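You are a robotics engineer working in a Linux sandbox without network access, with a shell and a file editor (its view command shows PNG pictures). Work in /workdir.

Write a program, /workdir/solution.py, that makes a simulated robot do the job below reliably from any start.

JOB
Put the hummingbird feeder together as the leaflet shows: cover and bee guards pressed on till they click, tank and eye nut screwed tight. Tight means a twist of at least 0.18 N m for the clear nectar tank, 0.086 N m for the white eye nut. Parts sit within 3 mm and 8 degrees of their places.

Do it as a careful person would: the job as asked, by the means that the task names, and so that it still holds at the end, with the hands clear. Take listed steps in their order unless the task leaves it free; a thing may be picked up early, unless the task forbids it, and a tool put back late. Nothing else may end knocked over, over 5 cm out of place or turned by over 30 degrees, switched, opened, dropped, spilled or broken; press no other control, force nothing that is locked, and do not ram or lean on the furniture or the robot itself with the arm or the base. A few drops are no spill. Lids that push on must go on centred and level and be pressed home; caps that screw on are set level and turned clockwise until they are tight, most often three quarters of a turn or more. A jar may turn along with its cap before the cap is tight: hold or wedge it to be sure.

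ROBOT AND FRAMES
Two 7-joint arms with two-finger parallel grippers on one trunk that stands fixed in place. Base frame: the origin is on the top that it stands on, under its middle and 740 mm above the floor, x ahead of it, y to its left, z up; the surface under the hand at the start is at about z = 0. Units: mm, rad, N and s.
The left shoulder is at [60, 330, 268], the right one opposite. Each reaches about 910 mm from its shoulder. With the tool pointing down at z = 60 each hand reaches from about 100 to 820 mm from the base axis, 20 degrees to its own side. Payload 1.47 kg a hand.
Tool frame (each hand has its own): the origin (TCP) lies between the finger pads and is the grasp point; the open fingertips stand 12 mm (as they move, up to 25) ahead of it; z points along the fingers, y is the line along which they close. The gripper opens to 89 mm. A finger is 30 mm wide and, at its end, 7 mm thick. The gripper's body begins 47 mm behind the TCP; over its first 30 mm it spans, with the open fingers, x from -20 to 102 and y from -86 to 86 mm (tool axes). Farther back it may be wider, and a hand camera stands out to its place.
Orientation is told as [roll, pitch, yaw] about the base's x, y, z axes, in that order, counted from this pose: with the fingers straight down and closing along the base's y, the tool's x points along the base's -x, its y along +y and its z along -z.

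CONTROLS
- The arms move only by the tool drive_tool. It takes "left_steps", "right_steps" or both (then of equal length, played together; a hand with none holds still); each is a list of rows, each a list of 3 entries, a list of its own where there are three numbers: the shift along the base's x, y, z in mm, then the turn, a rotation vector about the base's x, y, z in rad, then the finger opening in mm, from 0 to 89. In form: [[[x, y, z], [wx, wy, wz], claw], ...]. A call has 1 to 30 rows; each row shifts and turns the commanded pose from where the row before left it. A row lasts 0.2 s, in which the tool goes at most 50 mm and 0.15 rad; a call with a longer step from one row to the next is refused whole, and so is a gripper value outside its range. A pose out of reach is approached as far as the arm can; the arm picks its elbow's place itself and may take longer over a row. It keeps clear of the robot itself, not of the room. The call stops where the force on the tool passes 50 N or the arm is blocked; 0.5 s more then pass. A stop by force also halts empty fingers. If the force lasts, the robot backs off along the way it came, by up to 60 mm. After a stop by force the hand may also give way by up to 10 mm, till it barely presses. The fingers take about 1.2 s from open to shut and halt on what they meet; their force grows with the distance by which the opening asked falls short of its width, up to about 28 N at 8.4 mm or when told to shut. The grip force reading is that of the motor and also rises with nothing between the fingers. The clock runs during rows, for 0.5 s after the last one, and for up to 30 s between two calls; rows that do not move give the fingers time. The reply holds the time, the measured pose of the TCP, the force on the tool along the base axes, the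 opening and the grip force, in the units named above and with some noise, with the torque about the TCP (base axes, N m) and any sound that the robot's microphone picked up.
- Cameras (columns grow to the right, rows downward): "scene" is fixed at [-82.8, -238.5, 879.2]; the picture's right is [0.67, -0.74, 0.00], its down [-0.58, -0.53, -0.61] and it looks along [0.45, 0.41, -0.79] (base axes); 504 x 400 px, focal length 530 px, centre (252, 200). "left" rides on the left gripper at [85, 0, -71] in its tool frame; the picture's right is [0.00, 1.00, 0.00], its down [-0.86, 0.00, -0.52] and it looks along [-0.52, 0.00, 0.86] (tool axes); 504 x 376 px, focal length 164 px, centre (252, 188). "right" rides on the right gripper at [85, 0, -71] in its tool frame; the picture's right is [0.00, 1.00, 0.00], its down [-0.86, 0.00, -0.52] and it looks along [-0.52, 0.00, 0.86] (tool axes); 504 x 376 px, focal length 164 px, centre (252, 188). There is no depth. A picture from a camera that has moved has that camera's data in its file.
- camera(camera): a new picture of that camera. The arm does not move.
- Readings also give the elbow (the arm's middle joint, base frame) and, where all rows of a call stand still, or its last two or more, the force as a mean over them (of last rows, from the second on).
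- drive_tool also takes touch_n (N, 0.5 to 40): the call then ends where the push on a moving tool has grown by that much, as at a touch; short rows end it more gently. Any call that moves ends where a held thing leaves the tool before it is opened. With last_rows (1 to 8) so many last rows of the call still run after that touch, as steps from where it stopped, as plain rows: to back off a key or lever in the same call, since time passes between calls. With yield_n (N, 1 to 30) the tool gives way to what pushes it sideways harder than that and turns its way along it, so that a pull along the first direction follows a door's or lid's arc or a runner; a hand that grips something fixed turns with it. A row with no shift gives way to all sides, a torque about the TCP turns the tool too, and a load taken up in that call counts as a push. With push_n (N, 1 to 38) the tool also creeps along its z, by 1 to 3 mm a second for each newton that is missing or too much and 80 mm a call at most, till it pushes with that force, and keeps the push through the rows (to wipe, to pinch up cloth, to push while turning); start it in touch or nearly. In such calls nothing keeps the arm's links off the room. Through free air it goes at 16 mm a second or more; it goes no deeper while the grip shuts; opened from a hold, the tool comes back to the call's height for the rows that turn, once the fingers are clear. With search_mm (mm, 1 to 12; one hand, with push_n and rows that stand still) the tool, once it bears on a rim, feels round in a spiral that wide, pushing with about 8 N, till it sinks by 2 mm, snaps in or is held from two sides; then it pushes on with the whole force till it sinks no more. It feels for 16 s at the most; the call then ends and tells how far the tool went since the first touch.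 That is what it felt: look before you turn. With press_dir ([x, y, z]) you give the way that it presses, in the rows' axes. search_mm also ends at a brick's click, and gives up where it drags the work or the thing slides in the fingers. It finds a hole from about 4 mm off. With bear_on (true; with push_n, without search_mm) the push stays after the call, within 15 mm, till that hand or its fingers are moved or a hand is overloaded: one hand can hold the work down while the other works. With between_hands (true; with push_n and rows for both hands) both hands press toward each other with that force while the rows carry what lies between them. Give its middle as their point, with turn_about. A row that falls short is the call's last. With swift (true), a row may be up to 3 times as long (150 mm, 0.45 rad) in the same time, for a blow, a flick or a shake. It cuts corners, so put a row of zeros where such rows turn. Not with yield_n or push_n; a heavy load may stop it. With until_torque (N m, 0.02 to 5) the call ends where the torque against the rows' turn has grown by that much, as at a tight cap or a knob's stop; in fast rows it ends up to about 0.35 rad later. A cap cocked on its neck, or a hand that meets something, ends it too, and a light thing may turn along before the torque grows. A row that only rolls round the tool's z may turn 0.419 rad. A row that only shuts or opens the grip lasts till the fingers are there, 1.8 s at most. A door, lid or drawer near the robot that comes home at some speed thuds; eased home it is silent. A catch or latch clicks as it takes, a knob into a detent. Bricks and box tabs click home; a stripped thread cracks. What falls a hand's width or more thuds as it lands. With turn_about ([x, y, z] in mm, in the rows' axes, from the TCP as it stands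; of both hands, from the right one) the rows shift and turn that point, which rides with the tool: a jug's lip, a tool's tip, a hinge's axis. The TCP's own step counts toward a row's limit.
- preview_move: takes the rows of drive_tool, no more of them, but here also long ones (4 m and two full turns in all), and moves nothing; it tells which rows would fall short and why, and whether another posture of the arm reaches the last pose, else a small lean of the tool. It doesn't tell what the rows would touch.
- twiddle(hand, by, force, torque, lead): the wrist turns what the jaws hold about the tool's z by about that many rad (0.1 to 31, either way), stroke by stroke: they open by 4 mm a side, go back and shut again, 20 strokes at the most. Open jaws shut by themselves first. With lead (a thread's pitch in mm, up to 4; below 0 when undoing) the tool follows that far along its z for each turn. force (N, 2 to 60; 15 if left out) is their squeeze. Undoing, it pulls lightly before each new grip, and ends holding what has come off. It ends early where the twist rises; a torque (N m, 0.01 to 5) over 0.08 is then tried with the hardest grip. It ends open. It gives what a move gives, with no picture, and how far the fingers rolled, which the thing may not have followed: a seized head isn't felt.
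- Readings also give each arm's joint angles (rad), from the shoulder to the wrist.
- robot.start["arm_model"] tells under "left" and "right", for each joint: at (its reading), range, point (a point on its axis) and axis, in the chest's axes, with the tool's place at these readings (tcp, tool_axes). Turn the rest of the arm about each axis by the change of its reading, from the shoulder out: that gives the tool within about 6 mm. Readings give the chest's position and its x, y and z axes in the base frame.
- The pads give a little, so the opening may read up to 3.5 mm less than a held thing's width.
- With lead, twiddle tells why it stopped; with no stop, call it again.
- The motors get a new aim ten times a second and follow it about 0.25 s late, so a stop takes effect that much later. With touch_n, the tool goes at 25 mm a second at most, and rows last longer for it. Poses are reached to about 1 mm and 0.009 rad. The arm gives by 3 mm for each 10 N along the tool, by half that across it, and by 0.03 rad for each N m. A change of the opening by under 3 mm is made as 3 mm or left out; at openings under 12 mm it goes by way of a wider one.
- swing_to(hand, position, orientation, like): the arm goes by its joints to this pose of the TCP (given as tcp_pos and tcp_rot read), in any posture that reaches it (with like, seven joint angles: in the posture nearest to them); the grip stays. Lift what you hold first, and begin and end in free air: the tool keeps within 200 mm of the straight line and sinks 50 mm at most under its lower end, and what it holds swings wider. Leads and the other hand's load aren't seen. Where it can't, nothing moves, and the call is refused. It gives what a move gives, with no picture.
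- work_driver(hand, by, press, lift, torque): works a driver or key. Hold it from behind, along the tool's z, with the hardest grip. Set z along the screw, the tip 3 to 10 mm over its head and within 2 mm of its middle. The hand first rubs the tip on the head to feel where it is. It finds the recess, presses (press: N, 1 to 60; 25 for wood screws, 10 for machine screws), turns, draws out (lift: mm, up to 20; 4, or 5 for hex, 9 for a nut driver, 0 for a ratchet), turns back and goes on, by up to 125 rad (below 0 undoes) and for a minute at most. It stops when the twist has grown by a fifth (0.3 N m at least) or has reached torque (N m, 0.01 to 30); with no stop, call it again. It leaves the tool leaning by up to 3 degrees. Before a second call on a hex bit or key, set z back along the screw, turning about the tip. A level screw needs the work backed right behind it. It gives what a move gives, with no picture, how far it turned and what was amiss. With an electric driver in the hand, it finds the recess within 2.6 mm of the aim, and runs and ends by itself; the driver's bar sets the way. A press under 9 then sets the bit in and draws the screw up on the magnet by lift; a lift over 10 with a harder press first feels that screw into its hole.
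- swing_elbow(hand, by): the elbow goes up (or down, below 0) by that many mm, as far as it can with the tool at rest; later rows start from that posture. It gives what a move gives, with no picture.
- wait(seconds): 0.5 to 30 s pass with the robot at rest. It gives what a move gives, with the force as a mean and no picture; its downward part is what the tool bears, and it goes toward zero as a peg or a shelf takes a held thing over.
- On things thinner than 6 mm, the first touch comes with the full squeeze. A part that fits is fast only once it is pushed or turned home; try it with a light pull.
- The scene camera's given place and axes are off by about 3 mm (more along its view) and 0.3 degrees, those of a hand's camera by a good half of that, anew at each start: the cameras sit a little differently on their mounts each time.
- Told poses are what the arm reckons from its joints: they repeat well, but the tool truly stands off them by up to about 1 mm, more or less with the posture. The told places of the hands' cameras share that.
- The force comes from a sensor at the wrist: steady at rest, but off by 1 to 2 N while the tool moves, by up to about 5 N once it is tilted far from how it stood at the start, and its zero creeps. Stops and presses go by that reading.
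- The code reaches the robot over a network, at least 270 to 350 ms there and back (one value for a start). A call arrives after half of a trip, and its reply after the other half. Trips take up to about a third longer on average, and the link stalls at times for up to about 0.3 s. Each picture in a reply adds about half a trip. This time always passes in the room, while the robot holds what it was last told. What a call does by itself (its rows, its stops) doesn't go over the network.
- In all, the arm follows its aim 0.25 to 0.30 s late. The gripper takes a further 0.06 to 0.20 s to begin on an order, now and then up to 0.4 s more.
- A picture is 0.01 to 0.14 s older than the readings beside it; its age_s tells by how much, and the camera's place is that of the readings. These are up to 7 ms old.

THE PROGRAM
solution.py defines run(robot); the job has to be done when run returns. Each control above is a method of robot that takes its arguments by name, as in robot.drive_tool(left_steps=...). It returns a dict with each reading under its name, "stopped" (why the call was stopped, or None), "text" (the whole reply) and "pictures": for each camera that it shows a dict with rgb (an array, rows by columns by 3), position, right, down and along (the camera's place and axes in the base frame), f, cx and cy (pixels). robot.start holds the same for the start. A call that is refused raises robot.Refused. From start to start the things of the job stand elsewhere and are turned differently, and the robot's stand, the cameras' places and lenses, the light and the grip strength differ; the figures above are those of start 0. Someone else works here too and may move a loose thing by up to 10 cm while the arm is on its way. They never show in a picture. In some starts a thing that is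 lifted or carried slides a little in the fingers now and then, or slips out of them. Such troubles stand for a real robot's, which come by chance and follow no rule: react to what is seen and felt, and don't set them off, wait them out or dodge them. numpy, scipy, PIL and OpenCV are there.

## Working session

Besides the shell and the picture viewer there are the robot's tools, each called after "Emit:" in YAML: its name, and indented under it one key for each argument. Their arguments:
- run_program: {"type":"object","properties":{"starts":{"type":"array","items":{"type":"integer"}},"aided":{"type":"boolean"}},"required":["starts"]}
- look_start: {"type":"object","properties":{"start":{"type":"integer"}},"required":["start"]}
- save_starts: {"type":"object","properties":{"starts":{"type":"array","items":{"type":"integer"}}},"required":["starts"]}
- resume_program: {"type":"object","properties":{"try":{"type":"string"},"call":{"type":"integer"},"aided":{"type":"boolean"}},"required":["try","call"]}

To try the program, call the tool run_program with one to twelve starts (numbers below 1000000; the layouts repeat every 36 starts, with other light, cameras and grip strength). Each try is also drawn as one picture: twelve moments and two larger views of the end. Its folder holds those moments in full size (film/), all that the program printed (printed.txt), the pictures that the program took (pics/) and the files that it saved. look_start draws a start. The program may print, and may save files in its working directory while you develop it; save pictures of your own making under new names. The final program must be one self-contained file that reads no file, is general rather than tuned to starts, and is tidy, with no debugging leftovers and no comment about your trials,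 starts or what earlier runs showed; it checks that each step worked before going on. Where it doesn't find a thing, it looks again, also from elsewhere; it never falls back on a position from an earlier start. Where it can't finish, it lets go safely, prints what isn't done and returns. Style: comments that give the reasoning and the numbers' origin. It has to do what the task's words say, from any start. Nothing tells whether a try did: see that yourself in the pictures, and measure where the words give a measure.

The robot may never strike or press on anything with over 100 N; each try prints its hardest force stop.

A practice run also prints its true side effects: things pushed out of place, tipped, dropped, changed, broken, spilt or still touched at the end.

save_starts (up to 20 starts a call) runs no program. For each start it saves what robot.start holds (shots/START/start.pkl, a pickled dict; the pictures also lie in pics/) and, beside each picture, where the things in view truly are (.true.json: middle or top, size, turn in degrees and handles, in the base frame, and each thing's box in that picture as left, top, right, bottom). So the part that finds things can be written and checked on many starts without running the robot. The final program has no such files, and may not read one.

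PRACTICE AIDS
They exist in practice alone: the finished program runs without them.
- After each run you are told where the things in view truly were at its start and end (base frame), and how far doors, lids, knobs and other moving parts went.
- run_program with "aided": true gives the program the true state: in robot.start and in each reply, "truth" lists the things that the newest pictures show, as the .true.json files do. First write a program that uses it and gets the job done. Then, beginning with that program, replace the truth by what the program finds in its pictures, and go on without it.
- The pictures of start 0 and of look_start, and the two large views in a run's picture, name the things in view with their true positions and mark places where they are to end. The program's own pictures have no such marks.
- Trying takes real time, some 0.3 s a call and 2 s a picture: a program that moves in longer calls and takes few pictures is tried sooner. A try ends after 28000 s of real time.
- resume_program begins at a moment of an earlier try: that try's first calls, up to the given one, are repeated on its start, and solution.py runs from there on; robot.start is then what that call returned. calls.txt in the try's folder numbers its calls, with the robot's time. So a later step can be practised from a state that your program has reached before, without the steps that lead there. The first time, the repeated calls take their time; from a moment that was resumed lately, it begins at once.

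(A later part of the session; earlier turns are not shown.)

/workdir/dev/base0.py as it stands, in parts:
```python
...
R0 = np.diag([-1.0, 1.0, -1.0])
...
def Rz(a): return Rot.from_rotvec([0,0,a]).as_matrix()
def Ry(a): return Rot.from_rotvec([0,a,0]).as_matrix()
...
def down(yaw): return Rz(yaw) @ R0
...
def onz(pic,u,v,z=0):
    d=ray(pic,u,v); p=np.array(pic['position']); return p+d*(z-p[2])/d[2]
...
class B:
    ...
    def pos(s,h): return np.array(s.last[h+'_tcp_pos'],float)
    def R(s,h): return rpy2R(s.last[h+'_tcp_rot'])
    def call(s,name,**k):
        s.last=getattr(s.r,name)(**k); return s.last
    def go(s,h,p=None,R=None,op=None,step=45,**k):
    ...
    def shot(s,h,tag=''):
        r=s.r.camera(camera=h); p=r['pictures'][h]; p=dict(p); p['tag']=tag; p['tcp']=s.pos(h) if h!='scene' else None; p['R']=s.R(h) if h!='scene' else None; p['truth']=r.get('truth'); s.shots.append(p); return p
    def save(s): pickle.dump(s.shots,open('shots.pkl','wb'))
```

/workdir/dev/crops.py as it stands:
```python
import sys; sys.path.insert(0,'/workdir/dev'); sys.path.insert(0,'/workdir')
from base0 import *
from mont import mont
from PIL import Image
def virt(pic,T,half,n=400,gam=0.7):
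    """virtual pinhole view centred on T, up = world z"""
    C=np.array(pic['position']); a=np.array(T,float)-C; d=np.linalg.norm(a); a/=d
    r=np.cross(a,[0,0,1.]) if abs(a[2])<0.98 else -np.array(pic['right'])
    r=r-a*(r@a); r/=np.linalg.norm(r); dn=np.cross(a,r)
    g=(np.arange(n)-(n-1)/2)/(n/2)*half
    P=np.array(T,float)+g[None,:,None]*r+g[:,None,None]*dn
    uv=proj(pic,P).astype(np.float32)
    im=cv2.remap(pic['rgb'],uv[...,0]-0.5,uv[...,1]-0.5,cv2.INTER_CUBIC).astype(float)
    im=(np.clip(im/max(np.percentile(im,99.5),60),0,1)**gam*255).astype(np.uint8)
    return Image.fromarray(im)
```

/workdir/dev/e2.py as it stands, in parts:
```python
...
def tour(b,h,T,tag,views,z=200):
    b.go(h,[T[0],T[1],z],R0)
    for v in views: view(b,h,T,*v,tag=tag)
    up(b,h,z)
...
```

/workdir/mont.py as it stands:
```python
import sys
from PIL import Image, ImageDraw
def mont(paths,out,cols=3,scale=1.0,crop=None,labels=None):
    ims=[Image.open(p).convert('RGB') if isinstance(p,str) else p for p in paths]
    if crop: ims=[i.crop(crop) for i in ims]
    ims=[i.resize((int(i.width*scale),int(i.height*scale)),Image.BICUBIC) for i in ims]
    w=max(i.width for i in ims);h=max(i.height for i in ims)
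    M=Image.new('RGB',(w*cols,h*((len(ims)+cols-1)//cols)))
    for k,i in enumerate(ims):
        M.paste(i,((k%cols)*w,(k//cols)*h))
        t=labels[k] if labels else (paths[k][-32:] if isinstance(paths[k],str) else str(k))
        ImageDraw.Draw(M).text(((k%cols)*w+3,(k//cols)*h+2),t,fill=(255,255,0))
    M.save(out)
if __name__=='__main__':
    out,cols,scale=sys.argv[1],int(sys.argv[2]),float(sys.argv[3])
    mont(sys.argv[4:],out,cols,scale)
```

View /workdir/v/a.png

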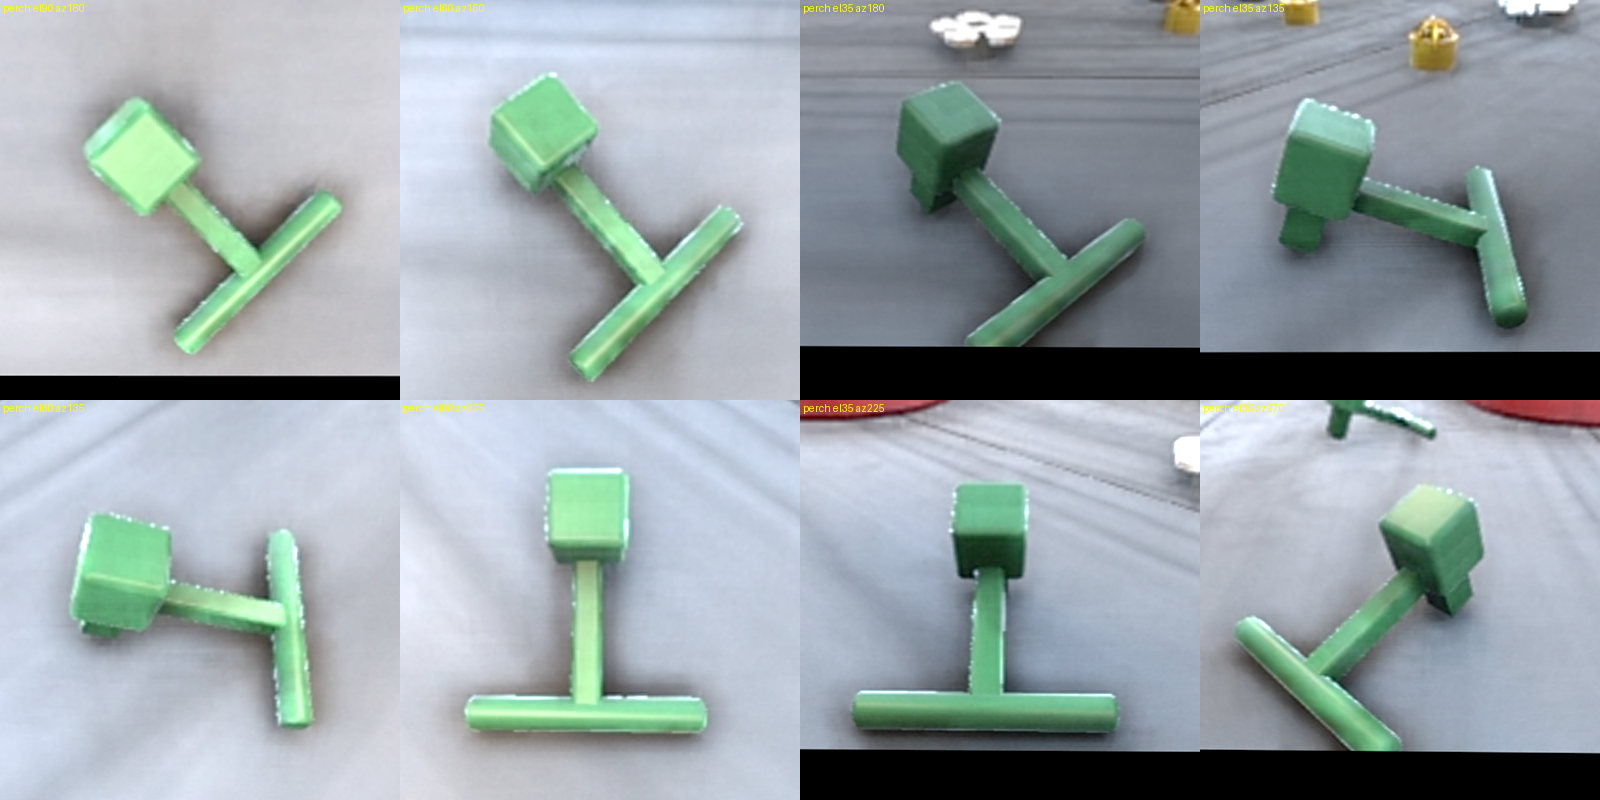

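View /workdir/v/b.png

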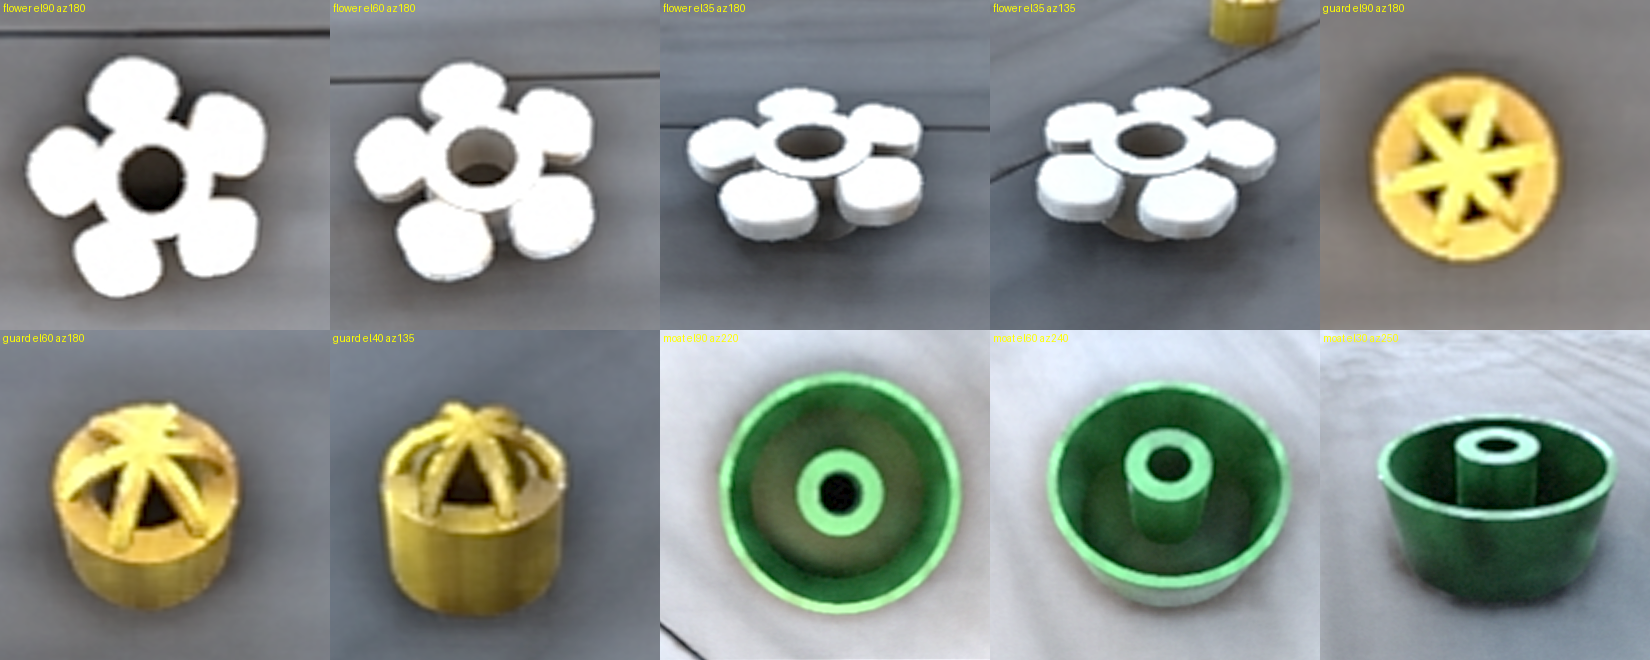

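View /workdir/v/c.png

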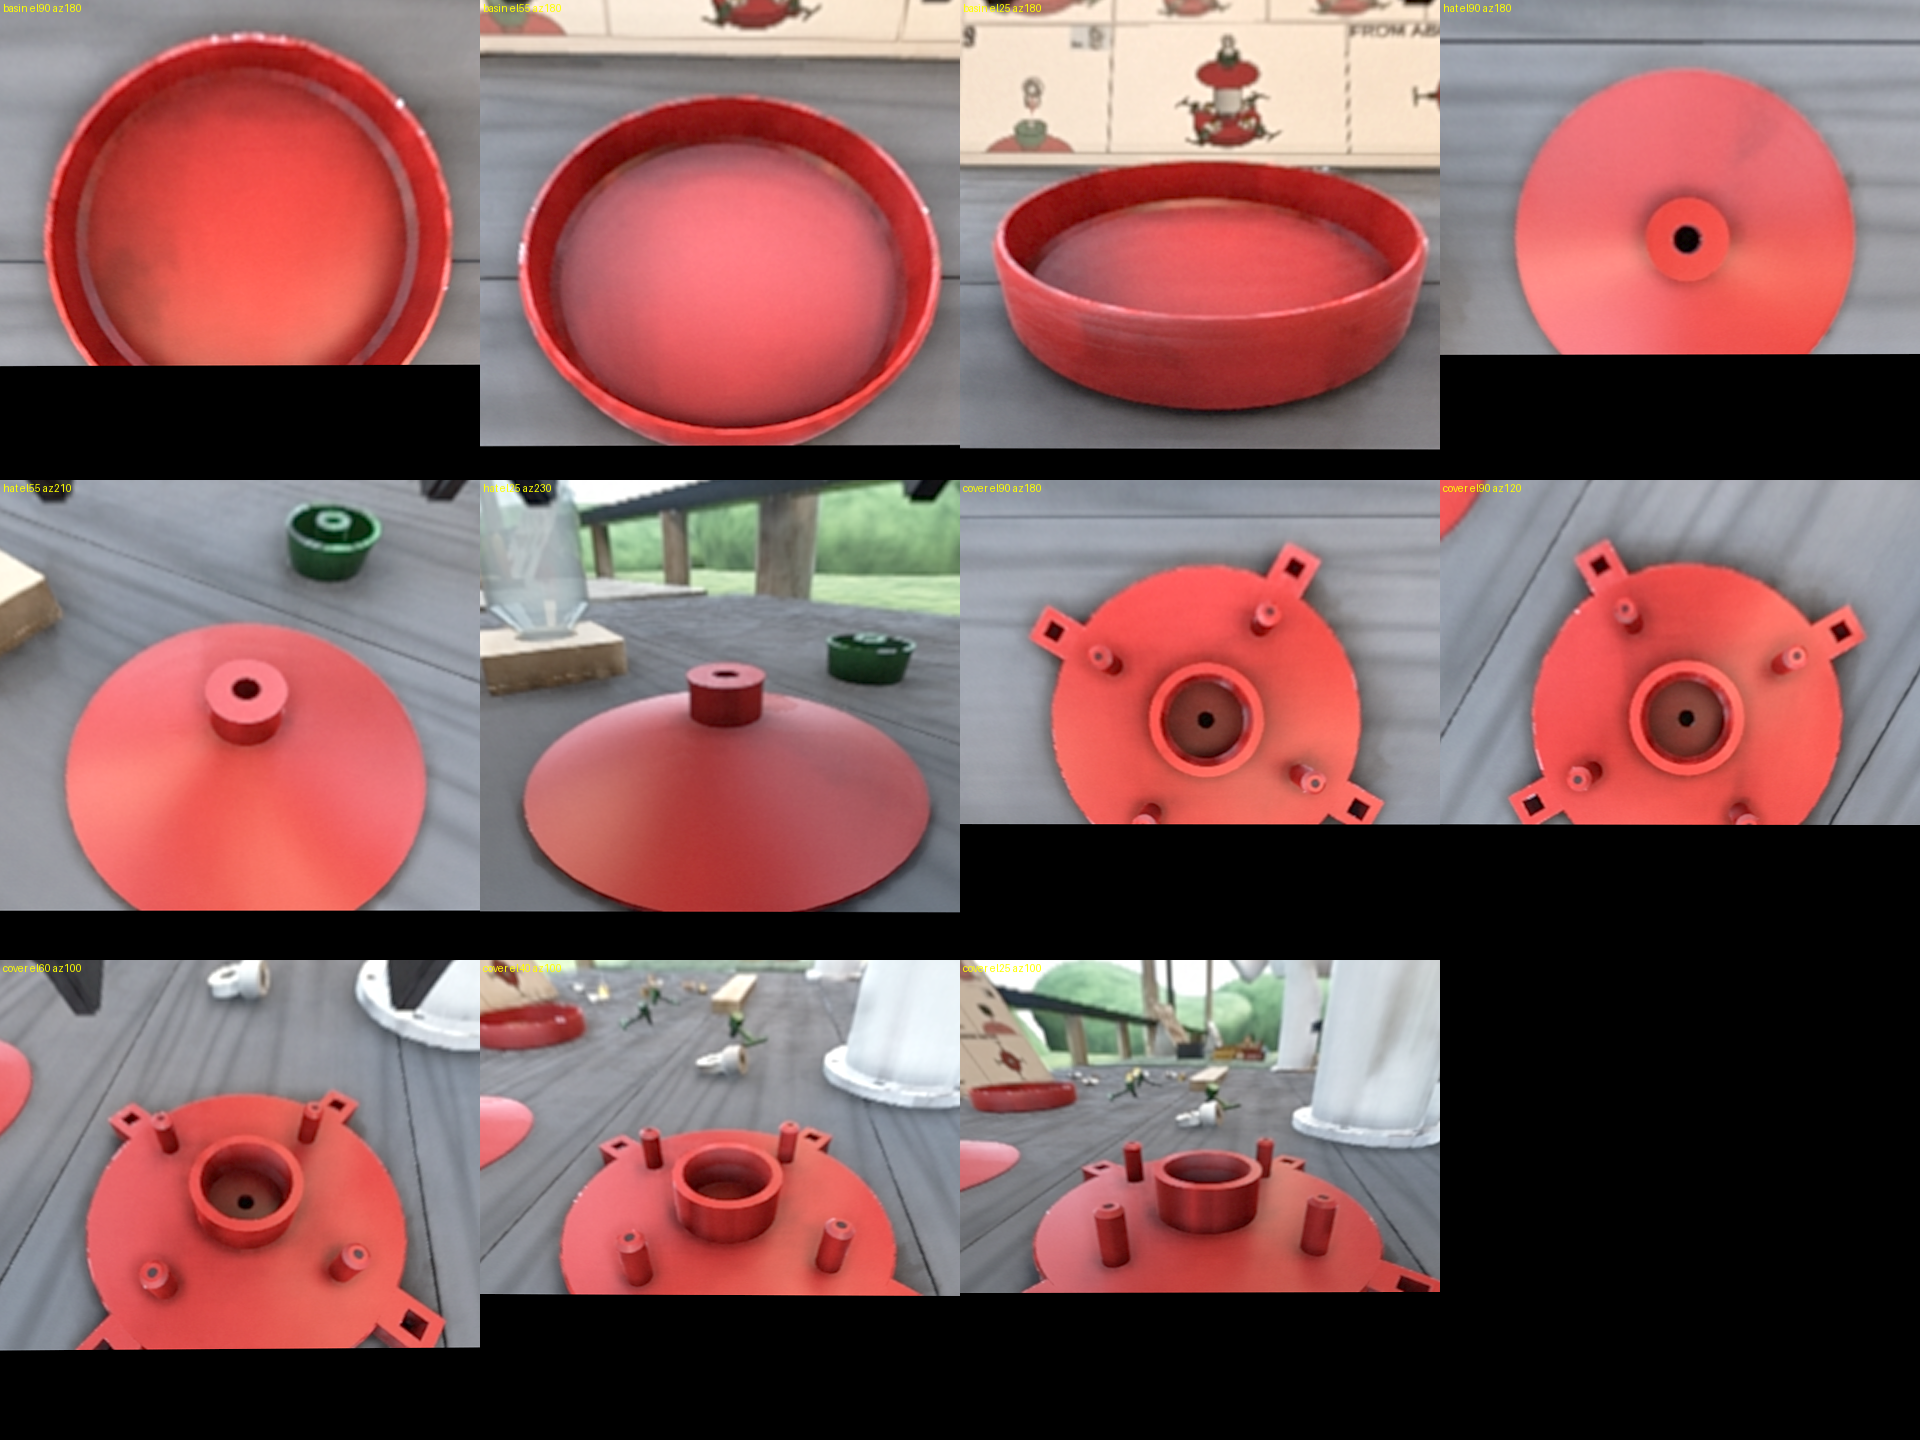

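```bash
cd /workdir; python3 - <<'E'
import sys; sys.path.insert(0,'dev')
from base0 import *
d=pickle.load(open('shots/34/start.pkl','rb'))['pictures']['scene']
print(onz(d,95,275,10), onz(d,88,157,20))
d=pickle.load(open('shots/26/start.pkl','rb'))['pictures']['scene']
print(onz(d,179,199,10),onz(d,110,162,27))
d=pickle.load(open('shots/3/start.pkl','rb'))['pictures']['scene']
print(onz(d,246,167,10),onz(d,132,140,20))
d=pickle.load(open('shots/32/start.pkl','rb'))['pictures']['scene']
print(onz(d,181,256,10),onz(d,84,162,20),onz(d,385,207,20))
E
cat > dev/e3.py <<'E'
def run(robot):
    b=B(robot)
    d=robot.start['pictures']['scene']
    N=onz(d,246,167,10); print(N)
    b.go('right',[380,-400,300])
    std=[(100,90,180,0),(85,60,180,10),(85,35,180,0),(85,35,135,0),(85,35,90,0),(85,60,225,10),(85,35,225,0),(85,35,270,0)]
    tour(b,'left',N,'nut',std)
    tour(b,'left',[459,419,27],'tank',[(150,90,160,0),(150,80,160,25),(130,50,160,15),(130,30,160,10),(150,40,200,10),(160,40,235,10),(160,40,120,10)],250)
    tour(b,'left',onz(d,132,140,20),'block',[(120,90,180,0),(120,50,180,10)],250)
    # gripper from the side
    b.go('left',[400,60,260],R0)
    b.go('right',[400,-150,385],Rz(np.pi/2)@Ry(-1.2)@R0)
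    for op in (89,60,30,0):
        b.go('left',op=op); b.shot('right',f'grip side {op}'); print(op,b.last['left_opening']); b.shots[-1]['other']=(b.pos('left'),b.R('left'))
    b.go('left',R=down(-np.pi/2))
    for op in (0,16,30,45,60,89):
        b.go('left',op=op); b.shot('right',f'grip front {op}'); print(op,b.last['left_opening']); b.shots[-1]['other']=(b.pos('left'),b.R('left'))
        b.shot('left',f'own {op}')
    b.save()
E
cat dev/base0.py dev/e2.py dev/e3.py > solution.py
```

```text
[158.6059222  294.46437242  10.        ] [436.63040066 323.4752828   20.        ]
[397.18025054  54.47137813  10.        ] [327.7236723  327.74049531  27.        ]
[357.3218594    6.78744598  10.        ] [437.24416146 334.05926713  20.        ]
[202.12713588 326.36286582  10.        ] [444.83292532 527.84008305  20.        ] [ 255.30155697 -129.95162926   20.        ]
```

Emit:
run_program:
  starts: [3]
  aided: true

```text
start 3: the program ran to its end; ended at 113 s after 84 calls; force stops 0; side effects: none; picture: runs/006_start3/film.png
truly, at the start (base frame, mm): feeder basin middle [427.0, -126.0, 12.0], turned 81.0 degrees; green perch middle [281.0, -43.0, 8.0], turned -175.0 degrees; white feeder flower middle [457.0, -237.0, 6.0], turned 92.0 degrees; green perch middle [411.0, -458.0, 8.0], turned -145.0 degrees; white feeder flower middle [464.0, -298.0, 6.0], turned 167.0 degrees; green perch middle [380.0, -524.0, 8.0], turned 23.0 degrees; white feeder flower middle [265.0, -113.0, 6.0], turned 10.0 degrees; white feeder flower middle [103.0, -185.0, 6.0], turned 75.0 degrees; red rain hat middle [462.0, 167.0, 15.0], turned -20.0 degrees; green ant moat middle [170.0, 284.0, 11.0], turned -76.0 degrees; feeder cover middle [206.0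, 122.0, 16.0], turned -26.0 degrees; yellow bee guard middle [353.0, -368.0, 8.0], turned 161.0 degrees; yellow bee guard middle [454.0, 53.0, 8.0], turned 86.0 degrees; yellow bee guard middle [547.0, -270.0, 8.0], turned 123.0 degrees; yellow bee guard middle [418.0, -294.0, 8.0], turned -10.0 degrees; clear nectar tank middle [459.0, 419.0, 27.0], turned -111.0 degrees
truly, at the end (base frame, mm): feeder basin middle [427.0, -126.0, 12.0], turned 81.0 degrees; green perch middle [281.0, -43.0, 8.0], turned -175.0 degrees; white feeder flower middle [457.0, -237.0, 6.0], turned 92.0 degrees; green perch middle [411.0, -458.0, 8.0], turned -145.0 degrees; white feeder flower middle [464.0, -298.0, 6.0], turned 167.0 degrees; green perch middle [380.0, -524.0, 8.0], turned 23.0 degrees; white feeder flower middle [265.0, -113.0, 6.0], turned 10.0 degrees; green perch middle [159.0, -419.0, 8.0], turned -108.0 degrees; white feeder flower middle [103.0, -185.0, 6.0], turned 75.0 degrees; red rain hat middle [462.0, 167.0, 15.0], turned -20.0 degrees; green ant moat middle [170.0, 284.0, 11.0], turned -76.0 degrees; feeder cover middle [206.0, 122.0, 16.0], turned -26.0 degrees; yellow bee guard middle [454.0, 53.0, 8.0], turned 86.0 degrees; yellow bee guard middle [547.0, -270.0, 8.0], turned 123.0 degrees; yellow bee guard middle [418.0, -294.0, 8.0], turned -10.0 degrees; clear nectar tank middle [459.0, 419.0, 27.0], turned -111.0 degrees
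[357.3218594    6.78744598  10.        ]
89 88.7
60 59.9
30 30.1
0 0.0
0 0.0
16 16.0
30 30.1
45 44.8
60 59.9
89 88.7
```

```bash
cd /workdir; python3 - <<'E'
import sys; sys.path.insert(0,'dev')
from crops import *
S=pickle.load(open('runs/006_start3/shots.pkl','rb'))
T={'nut':([357,7,10],32),'tank':([459,419,27],100),'block':([437,334,20],50)}
def m(names,out,cols,n=400):
    L=[s for s in S if s['tag'].split()[0] in names]
    mont([virt(s,*T[s['tag'].split()[0]],n=n,gam=1.2) for s in L],out,cols,labels=[s['tag'] for s in L])
m(['nut'],'v/a.png',4,330)
m(['tank','block'],'v/b.png',3,480)
L=[s for s in S if s['tag'] in('grip side 89','grip side 0','grip front 0','grip front 30','grip front 89','own 16')]
mont([virt(s,s['other'][0]+[0,0,50],130,n=520) if 'other' in s else Image.fromarray(s['rgb']) for s in L],'v/c.png',3,labels=[s['tag'] for s in L])
E
```

```text
(no output)
```

View /workdir/v/a.png

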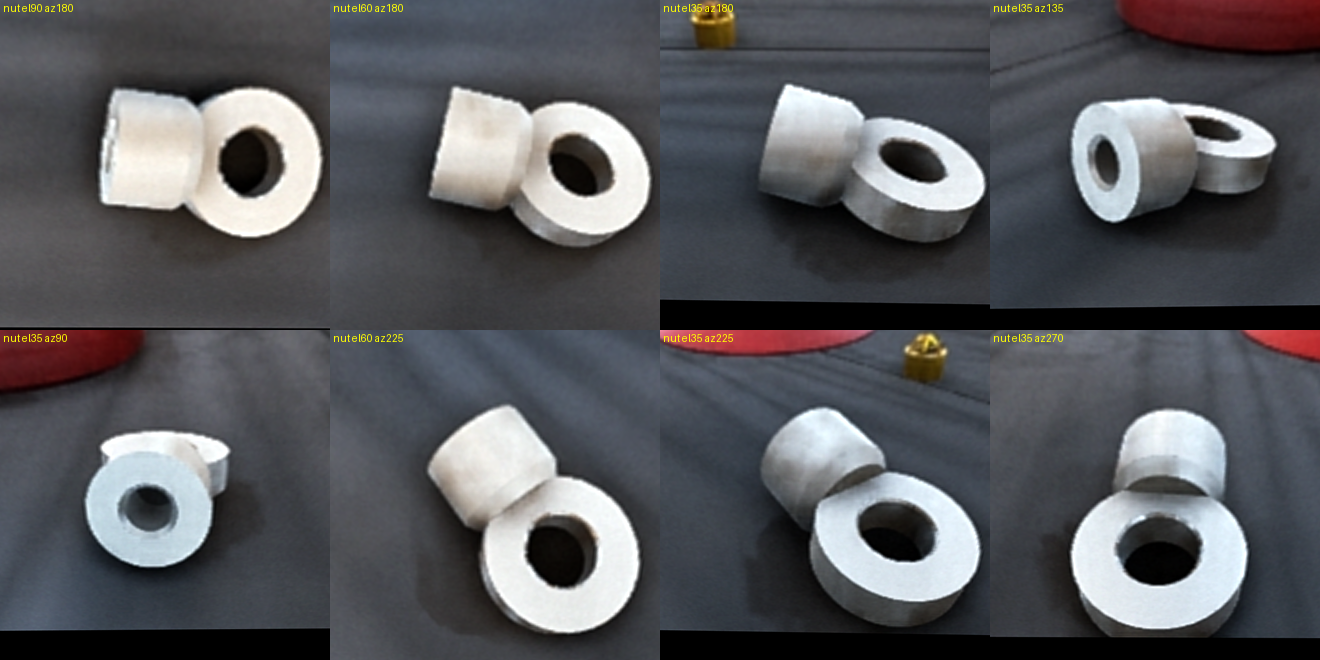

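View /workdir/v/b.png

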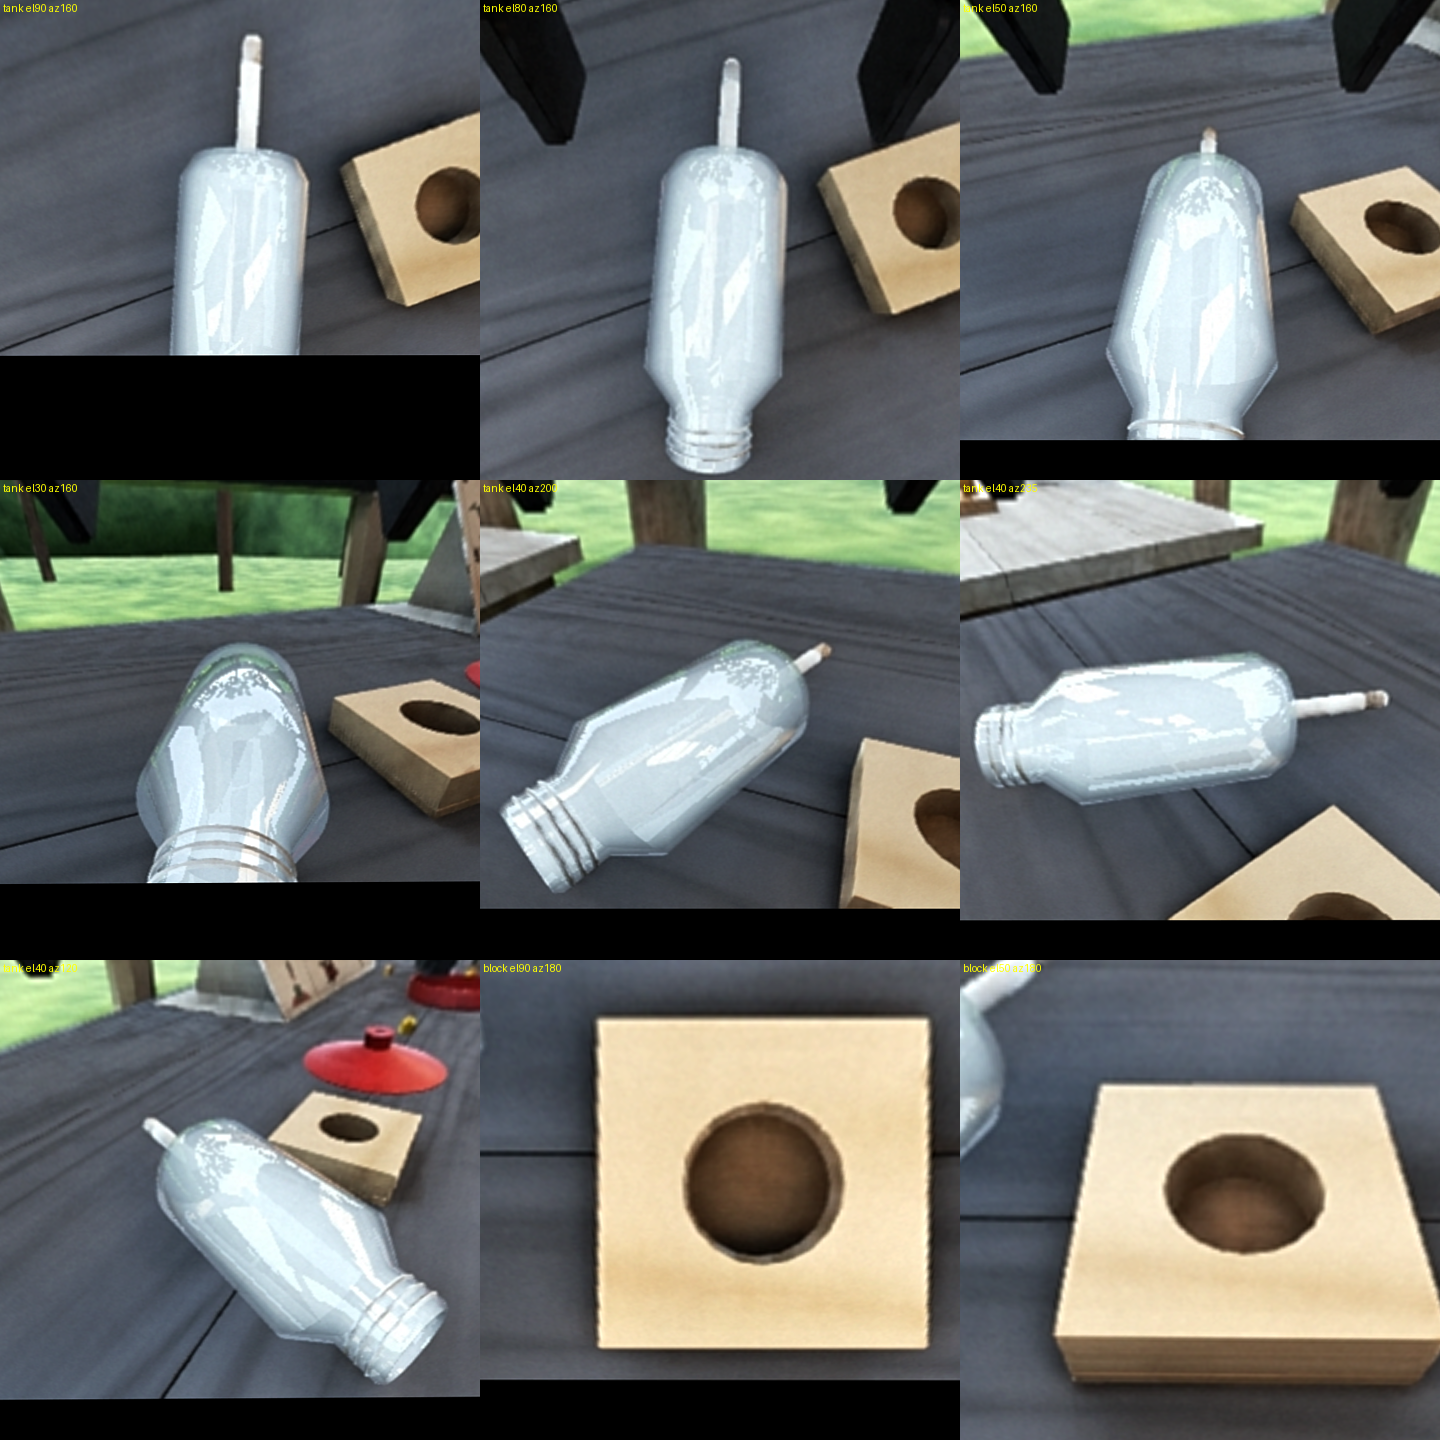

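View /workdir/v/c.png

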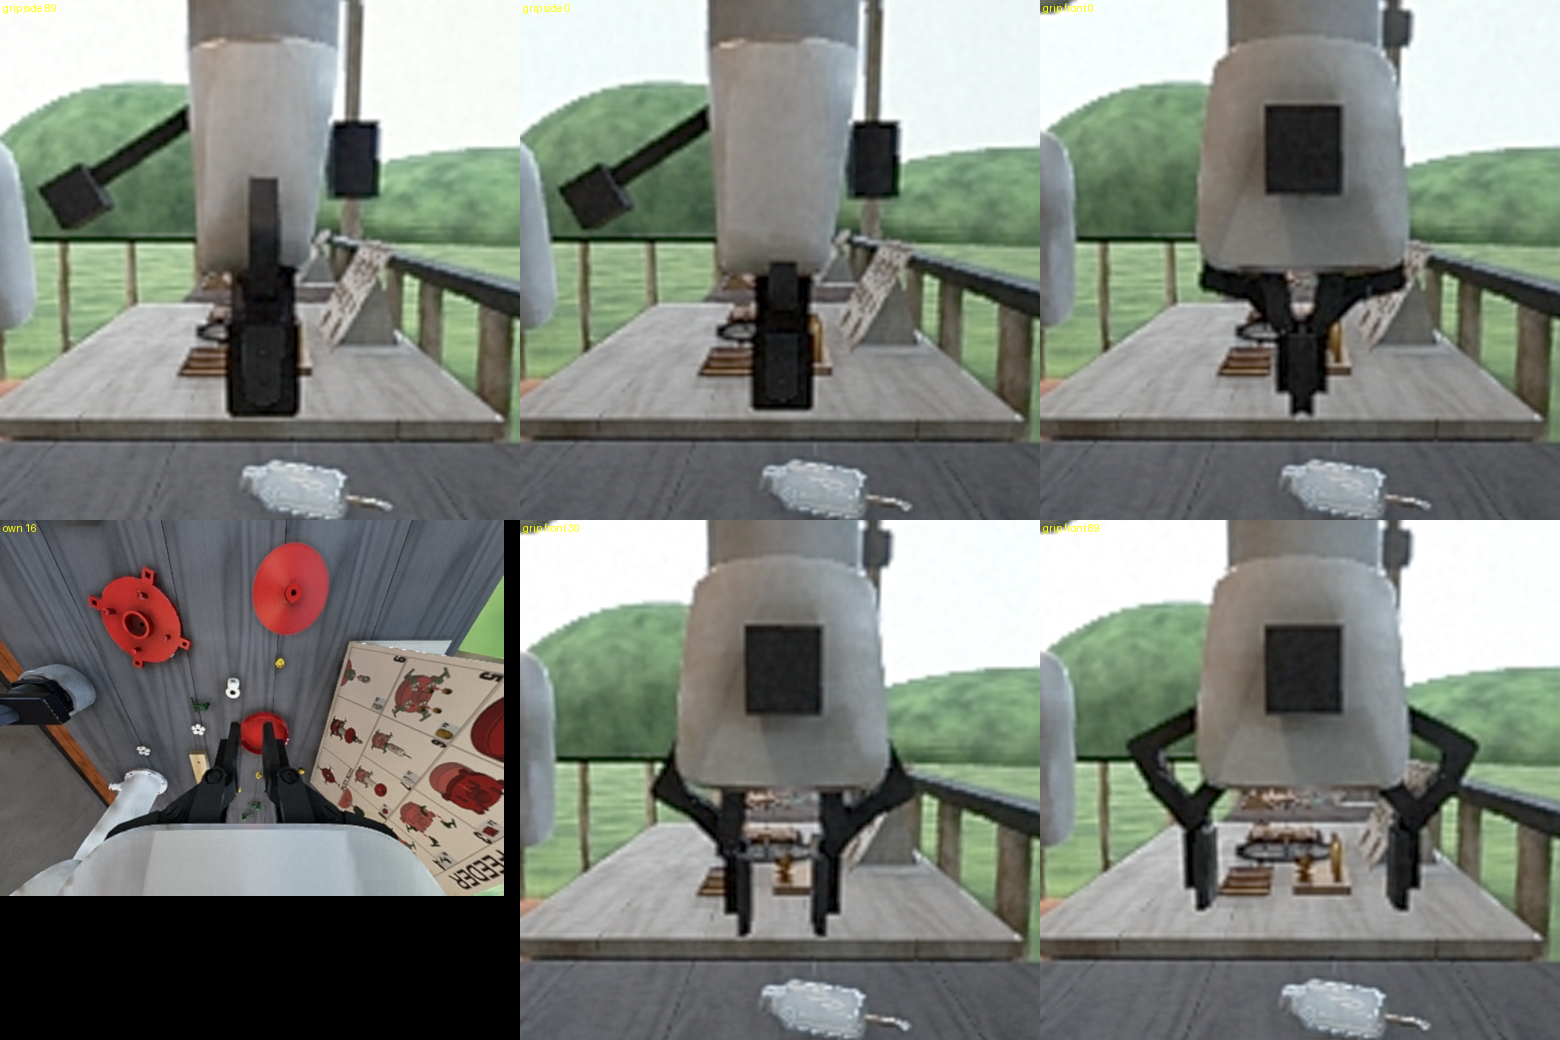

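```bash
cd /workdir
cat > dev/e4.py <<'E'
def run(robot):
    b=B(robot)
    def pv(h,p,R):
        w=Rot.from_matrix(R@b.R(h).T).as_rotvec(); d=np.array(p)-b.pos(h)
        r=robot.preview_move(**{h+'_steps':[[list(map(float,d)),list(map(float,w)),89.]]})
        print(h,p,{k:v for k,v in r.items() if k!='pictures'} if pv.first else r['text']); pv.first=False
    pv.first=True
    pv('left',[400,300,40],R0)
    pv('left',[75,499,40],R0)
    pv('left',[170,284,30],down(-0.5))
    pv('left',[815,45,40],R0)
    pv('left',[12,100,30],down(-1.))
    pv('left',[400,300,140],down(-1.5))
    pv('right',[378,300,300],R0)
    r=b.go('left',[400,300,200]); print(r.keys()); 
    for k in range(3):
        r=b.call('drive_tool',left_steps=[[[0,0,0],[0,0,0],89]]); print(b.pos('left'),r['left_tcp_rot'],r['clock'])
    for k in range(4):
        r=b.call('drive_tool',left_steps=[[[0.3,0,0],[0,0,0],89]]); print(b.pos('left'),r['left_tcp_rot'],r['clock'])
    r=b.call('swing_to',hand='left',position=[300,450,250],orientation=[0,0,-2.5]); print(r['text'])
    try:
        r=b.call('swing_to',hand='left',position=[75,499,150],orientation=[0,0,0.5]); print(r['text'][:420])
        r=b.go('left',[75,499,70]); print(r['text'][:420])
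    except robot.Refused as e: print('refused',e)
    r=b.call('wait',seconds=0.5); print(r['text'][:220])
E
cat dev/base0.py dev/e4.py > solution.py
```

```text
(no output)
```

Emit:
run_program:
  starts: [0]

```text
start 0: the program ran to its end; ended at 19 s after 19 calls; force stops 0; side effects: none; picture: runs/007_start0/film.png
truly, at the start (base frame, mm): feeder basin middle [456.0, 264.0, 12.0], turned -98.0 degrees; green perch middle [55.0, 174.0, 8.0], turned -32.0 degrees; white feeder flower middle [473.0, 60.0, 6.0], turned 11.0 degrees; green perch middle [206.0, 243.0, 8.0], turned 144.0 degrees; white feeder flower middle [557.0, -33.0, 6.0], turned 31.0 degrees; green perch middle [362.0, 53.0, 8.0], turned -136.0 degrees; white feeder flower middle [427.0, -98.0, 6.0], turned 12.0 degrees; green perch middle [352.0, 195.0, 8.0], turned 27.0 degrees; white feeder flower middle [362.0, -103.0, 6.0], turned -8.0 degrees; red rain hat middle [375.0, 494.0, 15.0], turned -174.0 degrees; green ant moat middle [497.0, 514.0, 11.0], turned 164.0 degrees; feeder cover middle [178.0, 534.0, 16.0], turned 60.0 degrees; yellow bee guard middle [503.0, -26.0, 8.0], turned -118.0 degrees; yellow bee guard middle [423.0, -26.0, 8.0], turned 19.0 degrees; yellow bee guard middle [319.0, -52.0, 8.0], turned 162.0 degrees; yellow bee guard middle [457.0, -160.0, 8.0], turned 108.0 degrees
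truly, at the end (base frame, mm): feeder basin middle [456.0, 264.0, 12.0], turned -98.0 degrees; green perch middle [55.0, 174.0, 8.0], turned -32.0 degrees; white feeder flower middle [473.0, 60.0, 6.0], turned 11.0 degrees; green perch middle [206.0, 243.0, 8.0], turned 144.0 degrees; white feeder flower middle [557.0, -33.0, 6.0], turned 31.0 degrees; green perch middle [362.0, 53.0, 8.0], turned -136.0 degrees; white feeder flower middle [427.0, -98.0, 6.0], turned 12.0 degrees; green perch middle [352.0, 195.0, 8.0], turned 27.0 degrees; white feeder flower middle [362.0, -103.0, 6.0], turned -8.0 degrees; red rain hat middle [375.0, 494.0, 15.0], turned -174.0 degrees; green ant moat middle [497.0, 514.0, 11.0], turned 164.0 degrees; feeder cover middle [178.0, 534.0, 16.0], turned 60.0 degrees; yellow bee guard middle [503.0, -26.0, 8.0], turned -118.0 degrees; yellow bee guard middle [423.0, -26.0, 8.0], turned 19.0 degrees; yellow bee guard middle [319.0, -52.0, 8.0], turned 162.0 degrees; yellow bee guard middle [457.0, -160.0, 8.0], turned 108.0 degrees
bout the base axes)
dict_keys(['stopped', 'text', 'clock', 'left_tcp_pos', 'left_tcp_rot', 'left_contact_force', 'left_ft_torque', 'left_opening', 'left_finger_force', 'left_joint angles', 'left_elbow', 'right_tcp_pos', 'right_tcp_rot', 'right_contact_force', 'right_ft_torque', 'right_opening', 'right_finger_force', 'right_joint angles', 'right_elbow', "left joints allow a turn about the tool's z of", 'chest position', 'chest axes', 'pictures'])
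[400.2 300.1 199.8] [0.0, 0.0, 0.0] 4.3
[400.2 300.1 199.8] [0.0, 0.0, 0.0] 5.3
[400.2 300.1 199.8] [0.0, 0.0, 0.0] 6.3
[400.2 300.1 199.8] [0.0, 0.0, 0.0] 7.3
[400.7 300.1 200. ] [0.0, 0.0, 0.0] 8.4
[400.5 300.2 199.9] [0.0, 0.0, 0.0] 9.4
[402.  299.8 199.8] [0.0, 0.0, 0.0] 10.4
clock: 13.5
left_tcp_pos: [299.6, 450.1, 249.3]
left_tcp_rot: [0.004, 0.002, -2.498]
left_contact_force: [0.0, 0.3, 0.1]
left_ft_torque: [-0.05, 0.0, 0.0]
left_opening: 89.0
left_finger_force: 0.1
left_joint angles: [0.733, -1.203, -0.777, 2.532, -0.716, 1.653, 0.963]
left_elbow: [-108.0, 531.1, 408.1]
right_tcp_pos: [462.7, -18.9, 332.6]
right_tcp_rot: [0.0, 0.002, 0.0]
right_contact_force: [0.0, -0.1, -0.2]
right_ft_torque: [0.01, 0.0, 0.0]
right_opening: 89.0
right_finger_force: 0.2
right_joint angles: [0.438, 0.106, 0.236, 1.616, -0.024, 1.422, -2.464]
right_elbow: [129.0, -284.1, 554.1]
chest position: [-0.2, -0.1, 268.0]
chest axes: [[1.0, -0.0001, 0.0], [0.0001, 1.0, 0.0], [0.0, 0.0, 1.0]]
clock: 16.6
left_tcp_pos: [74.9, 498.7, 150.0]
left_tcp_rot: [-0.002, -0.002, 0.499]
left_contact_force: [0.6, 0.0, 0.3]
left_ft_torque: [0.0, 0.09, 0.0]
left_opening: 89.0
left_finger_force: 0.1
left_joint angles: [-1.127, -1.279, -0.37, 3.06, -0.36, 1.354, 2.484]
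left_elbow: [-71.0, 97.0, 399.0]
right_tcp_pos: [462.6, -18.8, 332.6]
right_tcp_rot: [0.0, 0.002, 0.0]
right_contact_force: [0.3, 0.0, -0.2]
right_ft_torq
clock: 18.0
left_tcp_pos: [75.3, 499.0, 70.2]
left_tcp_rot: [-0.004, -0.003, 0.497]
left_contact_force: [0.4, -0.4, 0.4]
left_ft_torque: [0.05, 0.05, 0.01]
left_opening: 89.0
left_finger_force: 0.1
left_joint angles: [-0.771, -1.545, -1.154, 3.159, -1.15, 1.536, 2.885]
left_elbow: [-183.1, 161.1, 297.1]
right_tcp_pos: [462.6, -18.7, 332.5]
right_tcp_rot: [0.0, 0.002, 0.0]
right_contact_force: [-0.1, -0.3, -0.2]
right
clock: 19.3
left_tcp_pos: [75.0, 499.0, 70.3]
left_tcp_rot: [-0.002, 0.0, 0.497]
left_contact_force: [0.5, -0.2, 0.4]
left_mean force: [0.54, -0.22, 0.46]
left_ft_torque: [0.03, 0.08, 0.0]
left_opening: 89.0
left_finger_
```

```bash
cd /workdir; head -c 2500 runs/007_start0/printed.txt; ls -la --time-style=full-iso runs/007_start0
```

```text
left [400, 300, 40] {'stopped': None, 'text': 'every row is in reach', 'every row is in reach': ''}
left [75, 499, 40] every row is in reach
left [170, 284, 30] left hand would fall short: row 1 (row 1: the arm would meet the robot's body; short by 119.0 mm and 0.157 rad; no clear posture reaches the last pose from here)
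left [815, 45, 40] left hand would fall short: row 1 (row 1: the arm would meet the other arm; short by 131.0 mm and 0.0 rad; no clear posture reaches the last pose from here)
left [12, 100, 30] left hand would fall short: row 1 (row 1: the arm would meet the robot's body; short by 305.0 mm and 0.559 rad; another posture of the arm reaches the last pose)
left [400, 300, 140] every row is in reach
right [378, 300, 300] right hand would fall short: row 1 (row 1: the arm is stretched; short by 64.0 mm and 0.0 rad; no clear posture reaches the last pose from here; it does with the tool turned by [0.524, 0.0, 0.0] rad about the base axes)
dict_keys(['stopped', 'text', 'clock', 'left_tcp_pos', 'left_tcp_rot', 'left_contact_force', 'left_ft_torque', 'left_opening', 'left_finger_force', 'left_joint angles', 'left_elbow', 'right_tcp_pos', 'right_tcp_rot', 'right_contact_force', 'right_ft_torque', 'right_opening', 'right_finger_force', 'right_joint angles', 'right_elbow', "left joints allow a turn about the tool's z of", 'chest position', 'chest axes', 'pictures'])
[400.2 300.1 199.8] [0.0, 0.0, 0.0] 4.3
[400.2 300.1 199.8] [0.0, 0.0, 0.0] 5.3
[400.2 300.1 199.8] [0.0, 0.0, 0.0] 6.3
[400.2 300.1 199.8] [0.0, 0.0, 0.0] 7.3
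[400.7 300.1 200. ] [0.0, 0.0, 0.0] 8.4
[400.5 300.2 199.9] [0.0, 0.0, 0.0] 9.4
[402.  299.8 199.8] [0.0, 0.0, 0.0] 10.4
clock: 13.5
left_tcp_pos: [299.6, 450.1, 249.3]
left_tcp_rot: [0.004, 0.002, -2.498]
left_contact_force: [0.0, 0.3, 0.1]
left_ft_torque: [-0.05, 0.0, 0.0]
left_opening: 89.0
left_finger_force: 0.1
left_joint angles: [0.733, -1.203, -0.777, 2.532, -0.716, 1.653, 0.963]
left_elbow: [-108.0, 531.1, 408.1]
right_tcp_pos: [462.7, -18.9, 332.6]
right_tcp_rot: [0.0, 0.002, 0.0]
right_contact_force: [0.0, -0.1, -0.2]
right_ft_torque: [0.01, 0.0, 0.0]
right_opening: 89.0
right_finger_force: 0.2
right_joint angles: [0.438, 0.106, 0.236, 1.616, -0.024, 1.422, -2.464]
right_elbow: [129.0, -284.1, 554.1]
chest position: [-0.2, -0.1, 268.0]
chest axes: [[1.0, -0.0001, 0.0], [0.0001, 1.0, 0.0], [0.0, 0.0, 1.0]]
clock: 16.6
left_tcp_pos: [74.9, 498.7, 150.0]
left_tcp_rot: [-0.002, -0.002, 0.499]
left_contact_force: [0.6, 0.0, 0.total 1320
drwxr-xr-x 4 agent agent    4096 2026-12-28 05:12:28.390896141 +0000 .
drwxr-xr-x 7 agent agent    4096 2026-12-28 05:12:12.142895456 +0000 ..
-rw-r--r-- 1 agent agent     380 1970-01-01 00:00:00.000000000 +0000 calls.txt
drwxr-xr-x 2 agent agent    4096 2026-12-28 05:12:28.386896141 +0000 film
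-rw-r--r-- 1 agent agent 1321732 1970-01-01 00:00:00.000000000 +0000 film.png
drwxr-xr-x 2 agent agent    4096 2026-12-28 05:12:12.419055670 +0000 pics
-rw-r--r-- 1 agent agent    3445 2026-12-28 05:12:23.908511738 +0000 printed.txt
-rw-r--r-- 1 agent agent    3436 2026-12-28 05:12:12.150499048 +0000 solution.py
```

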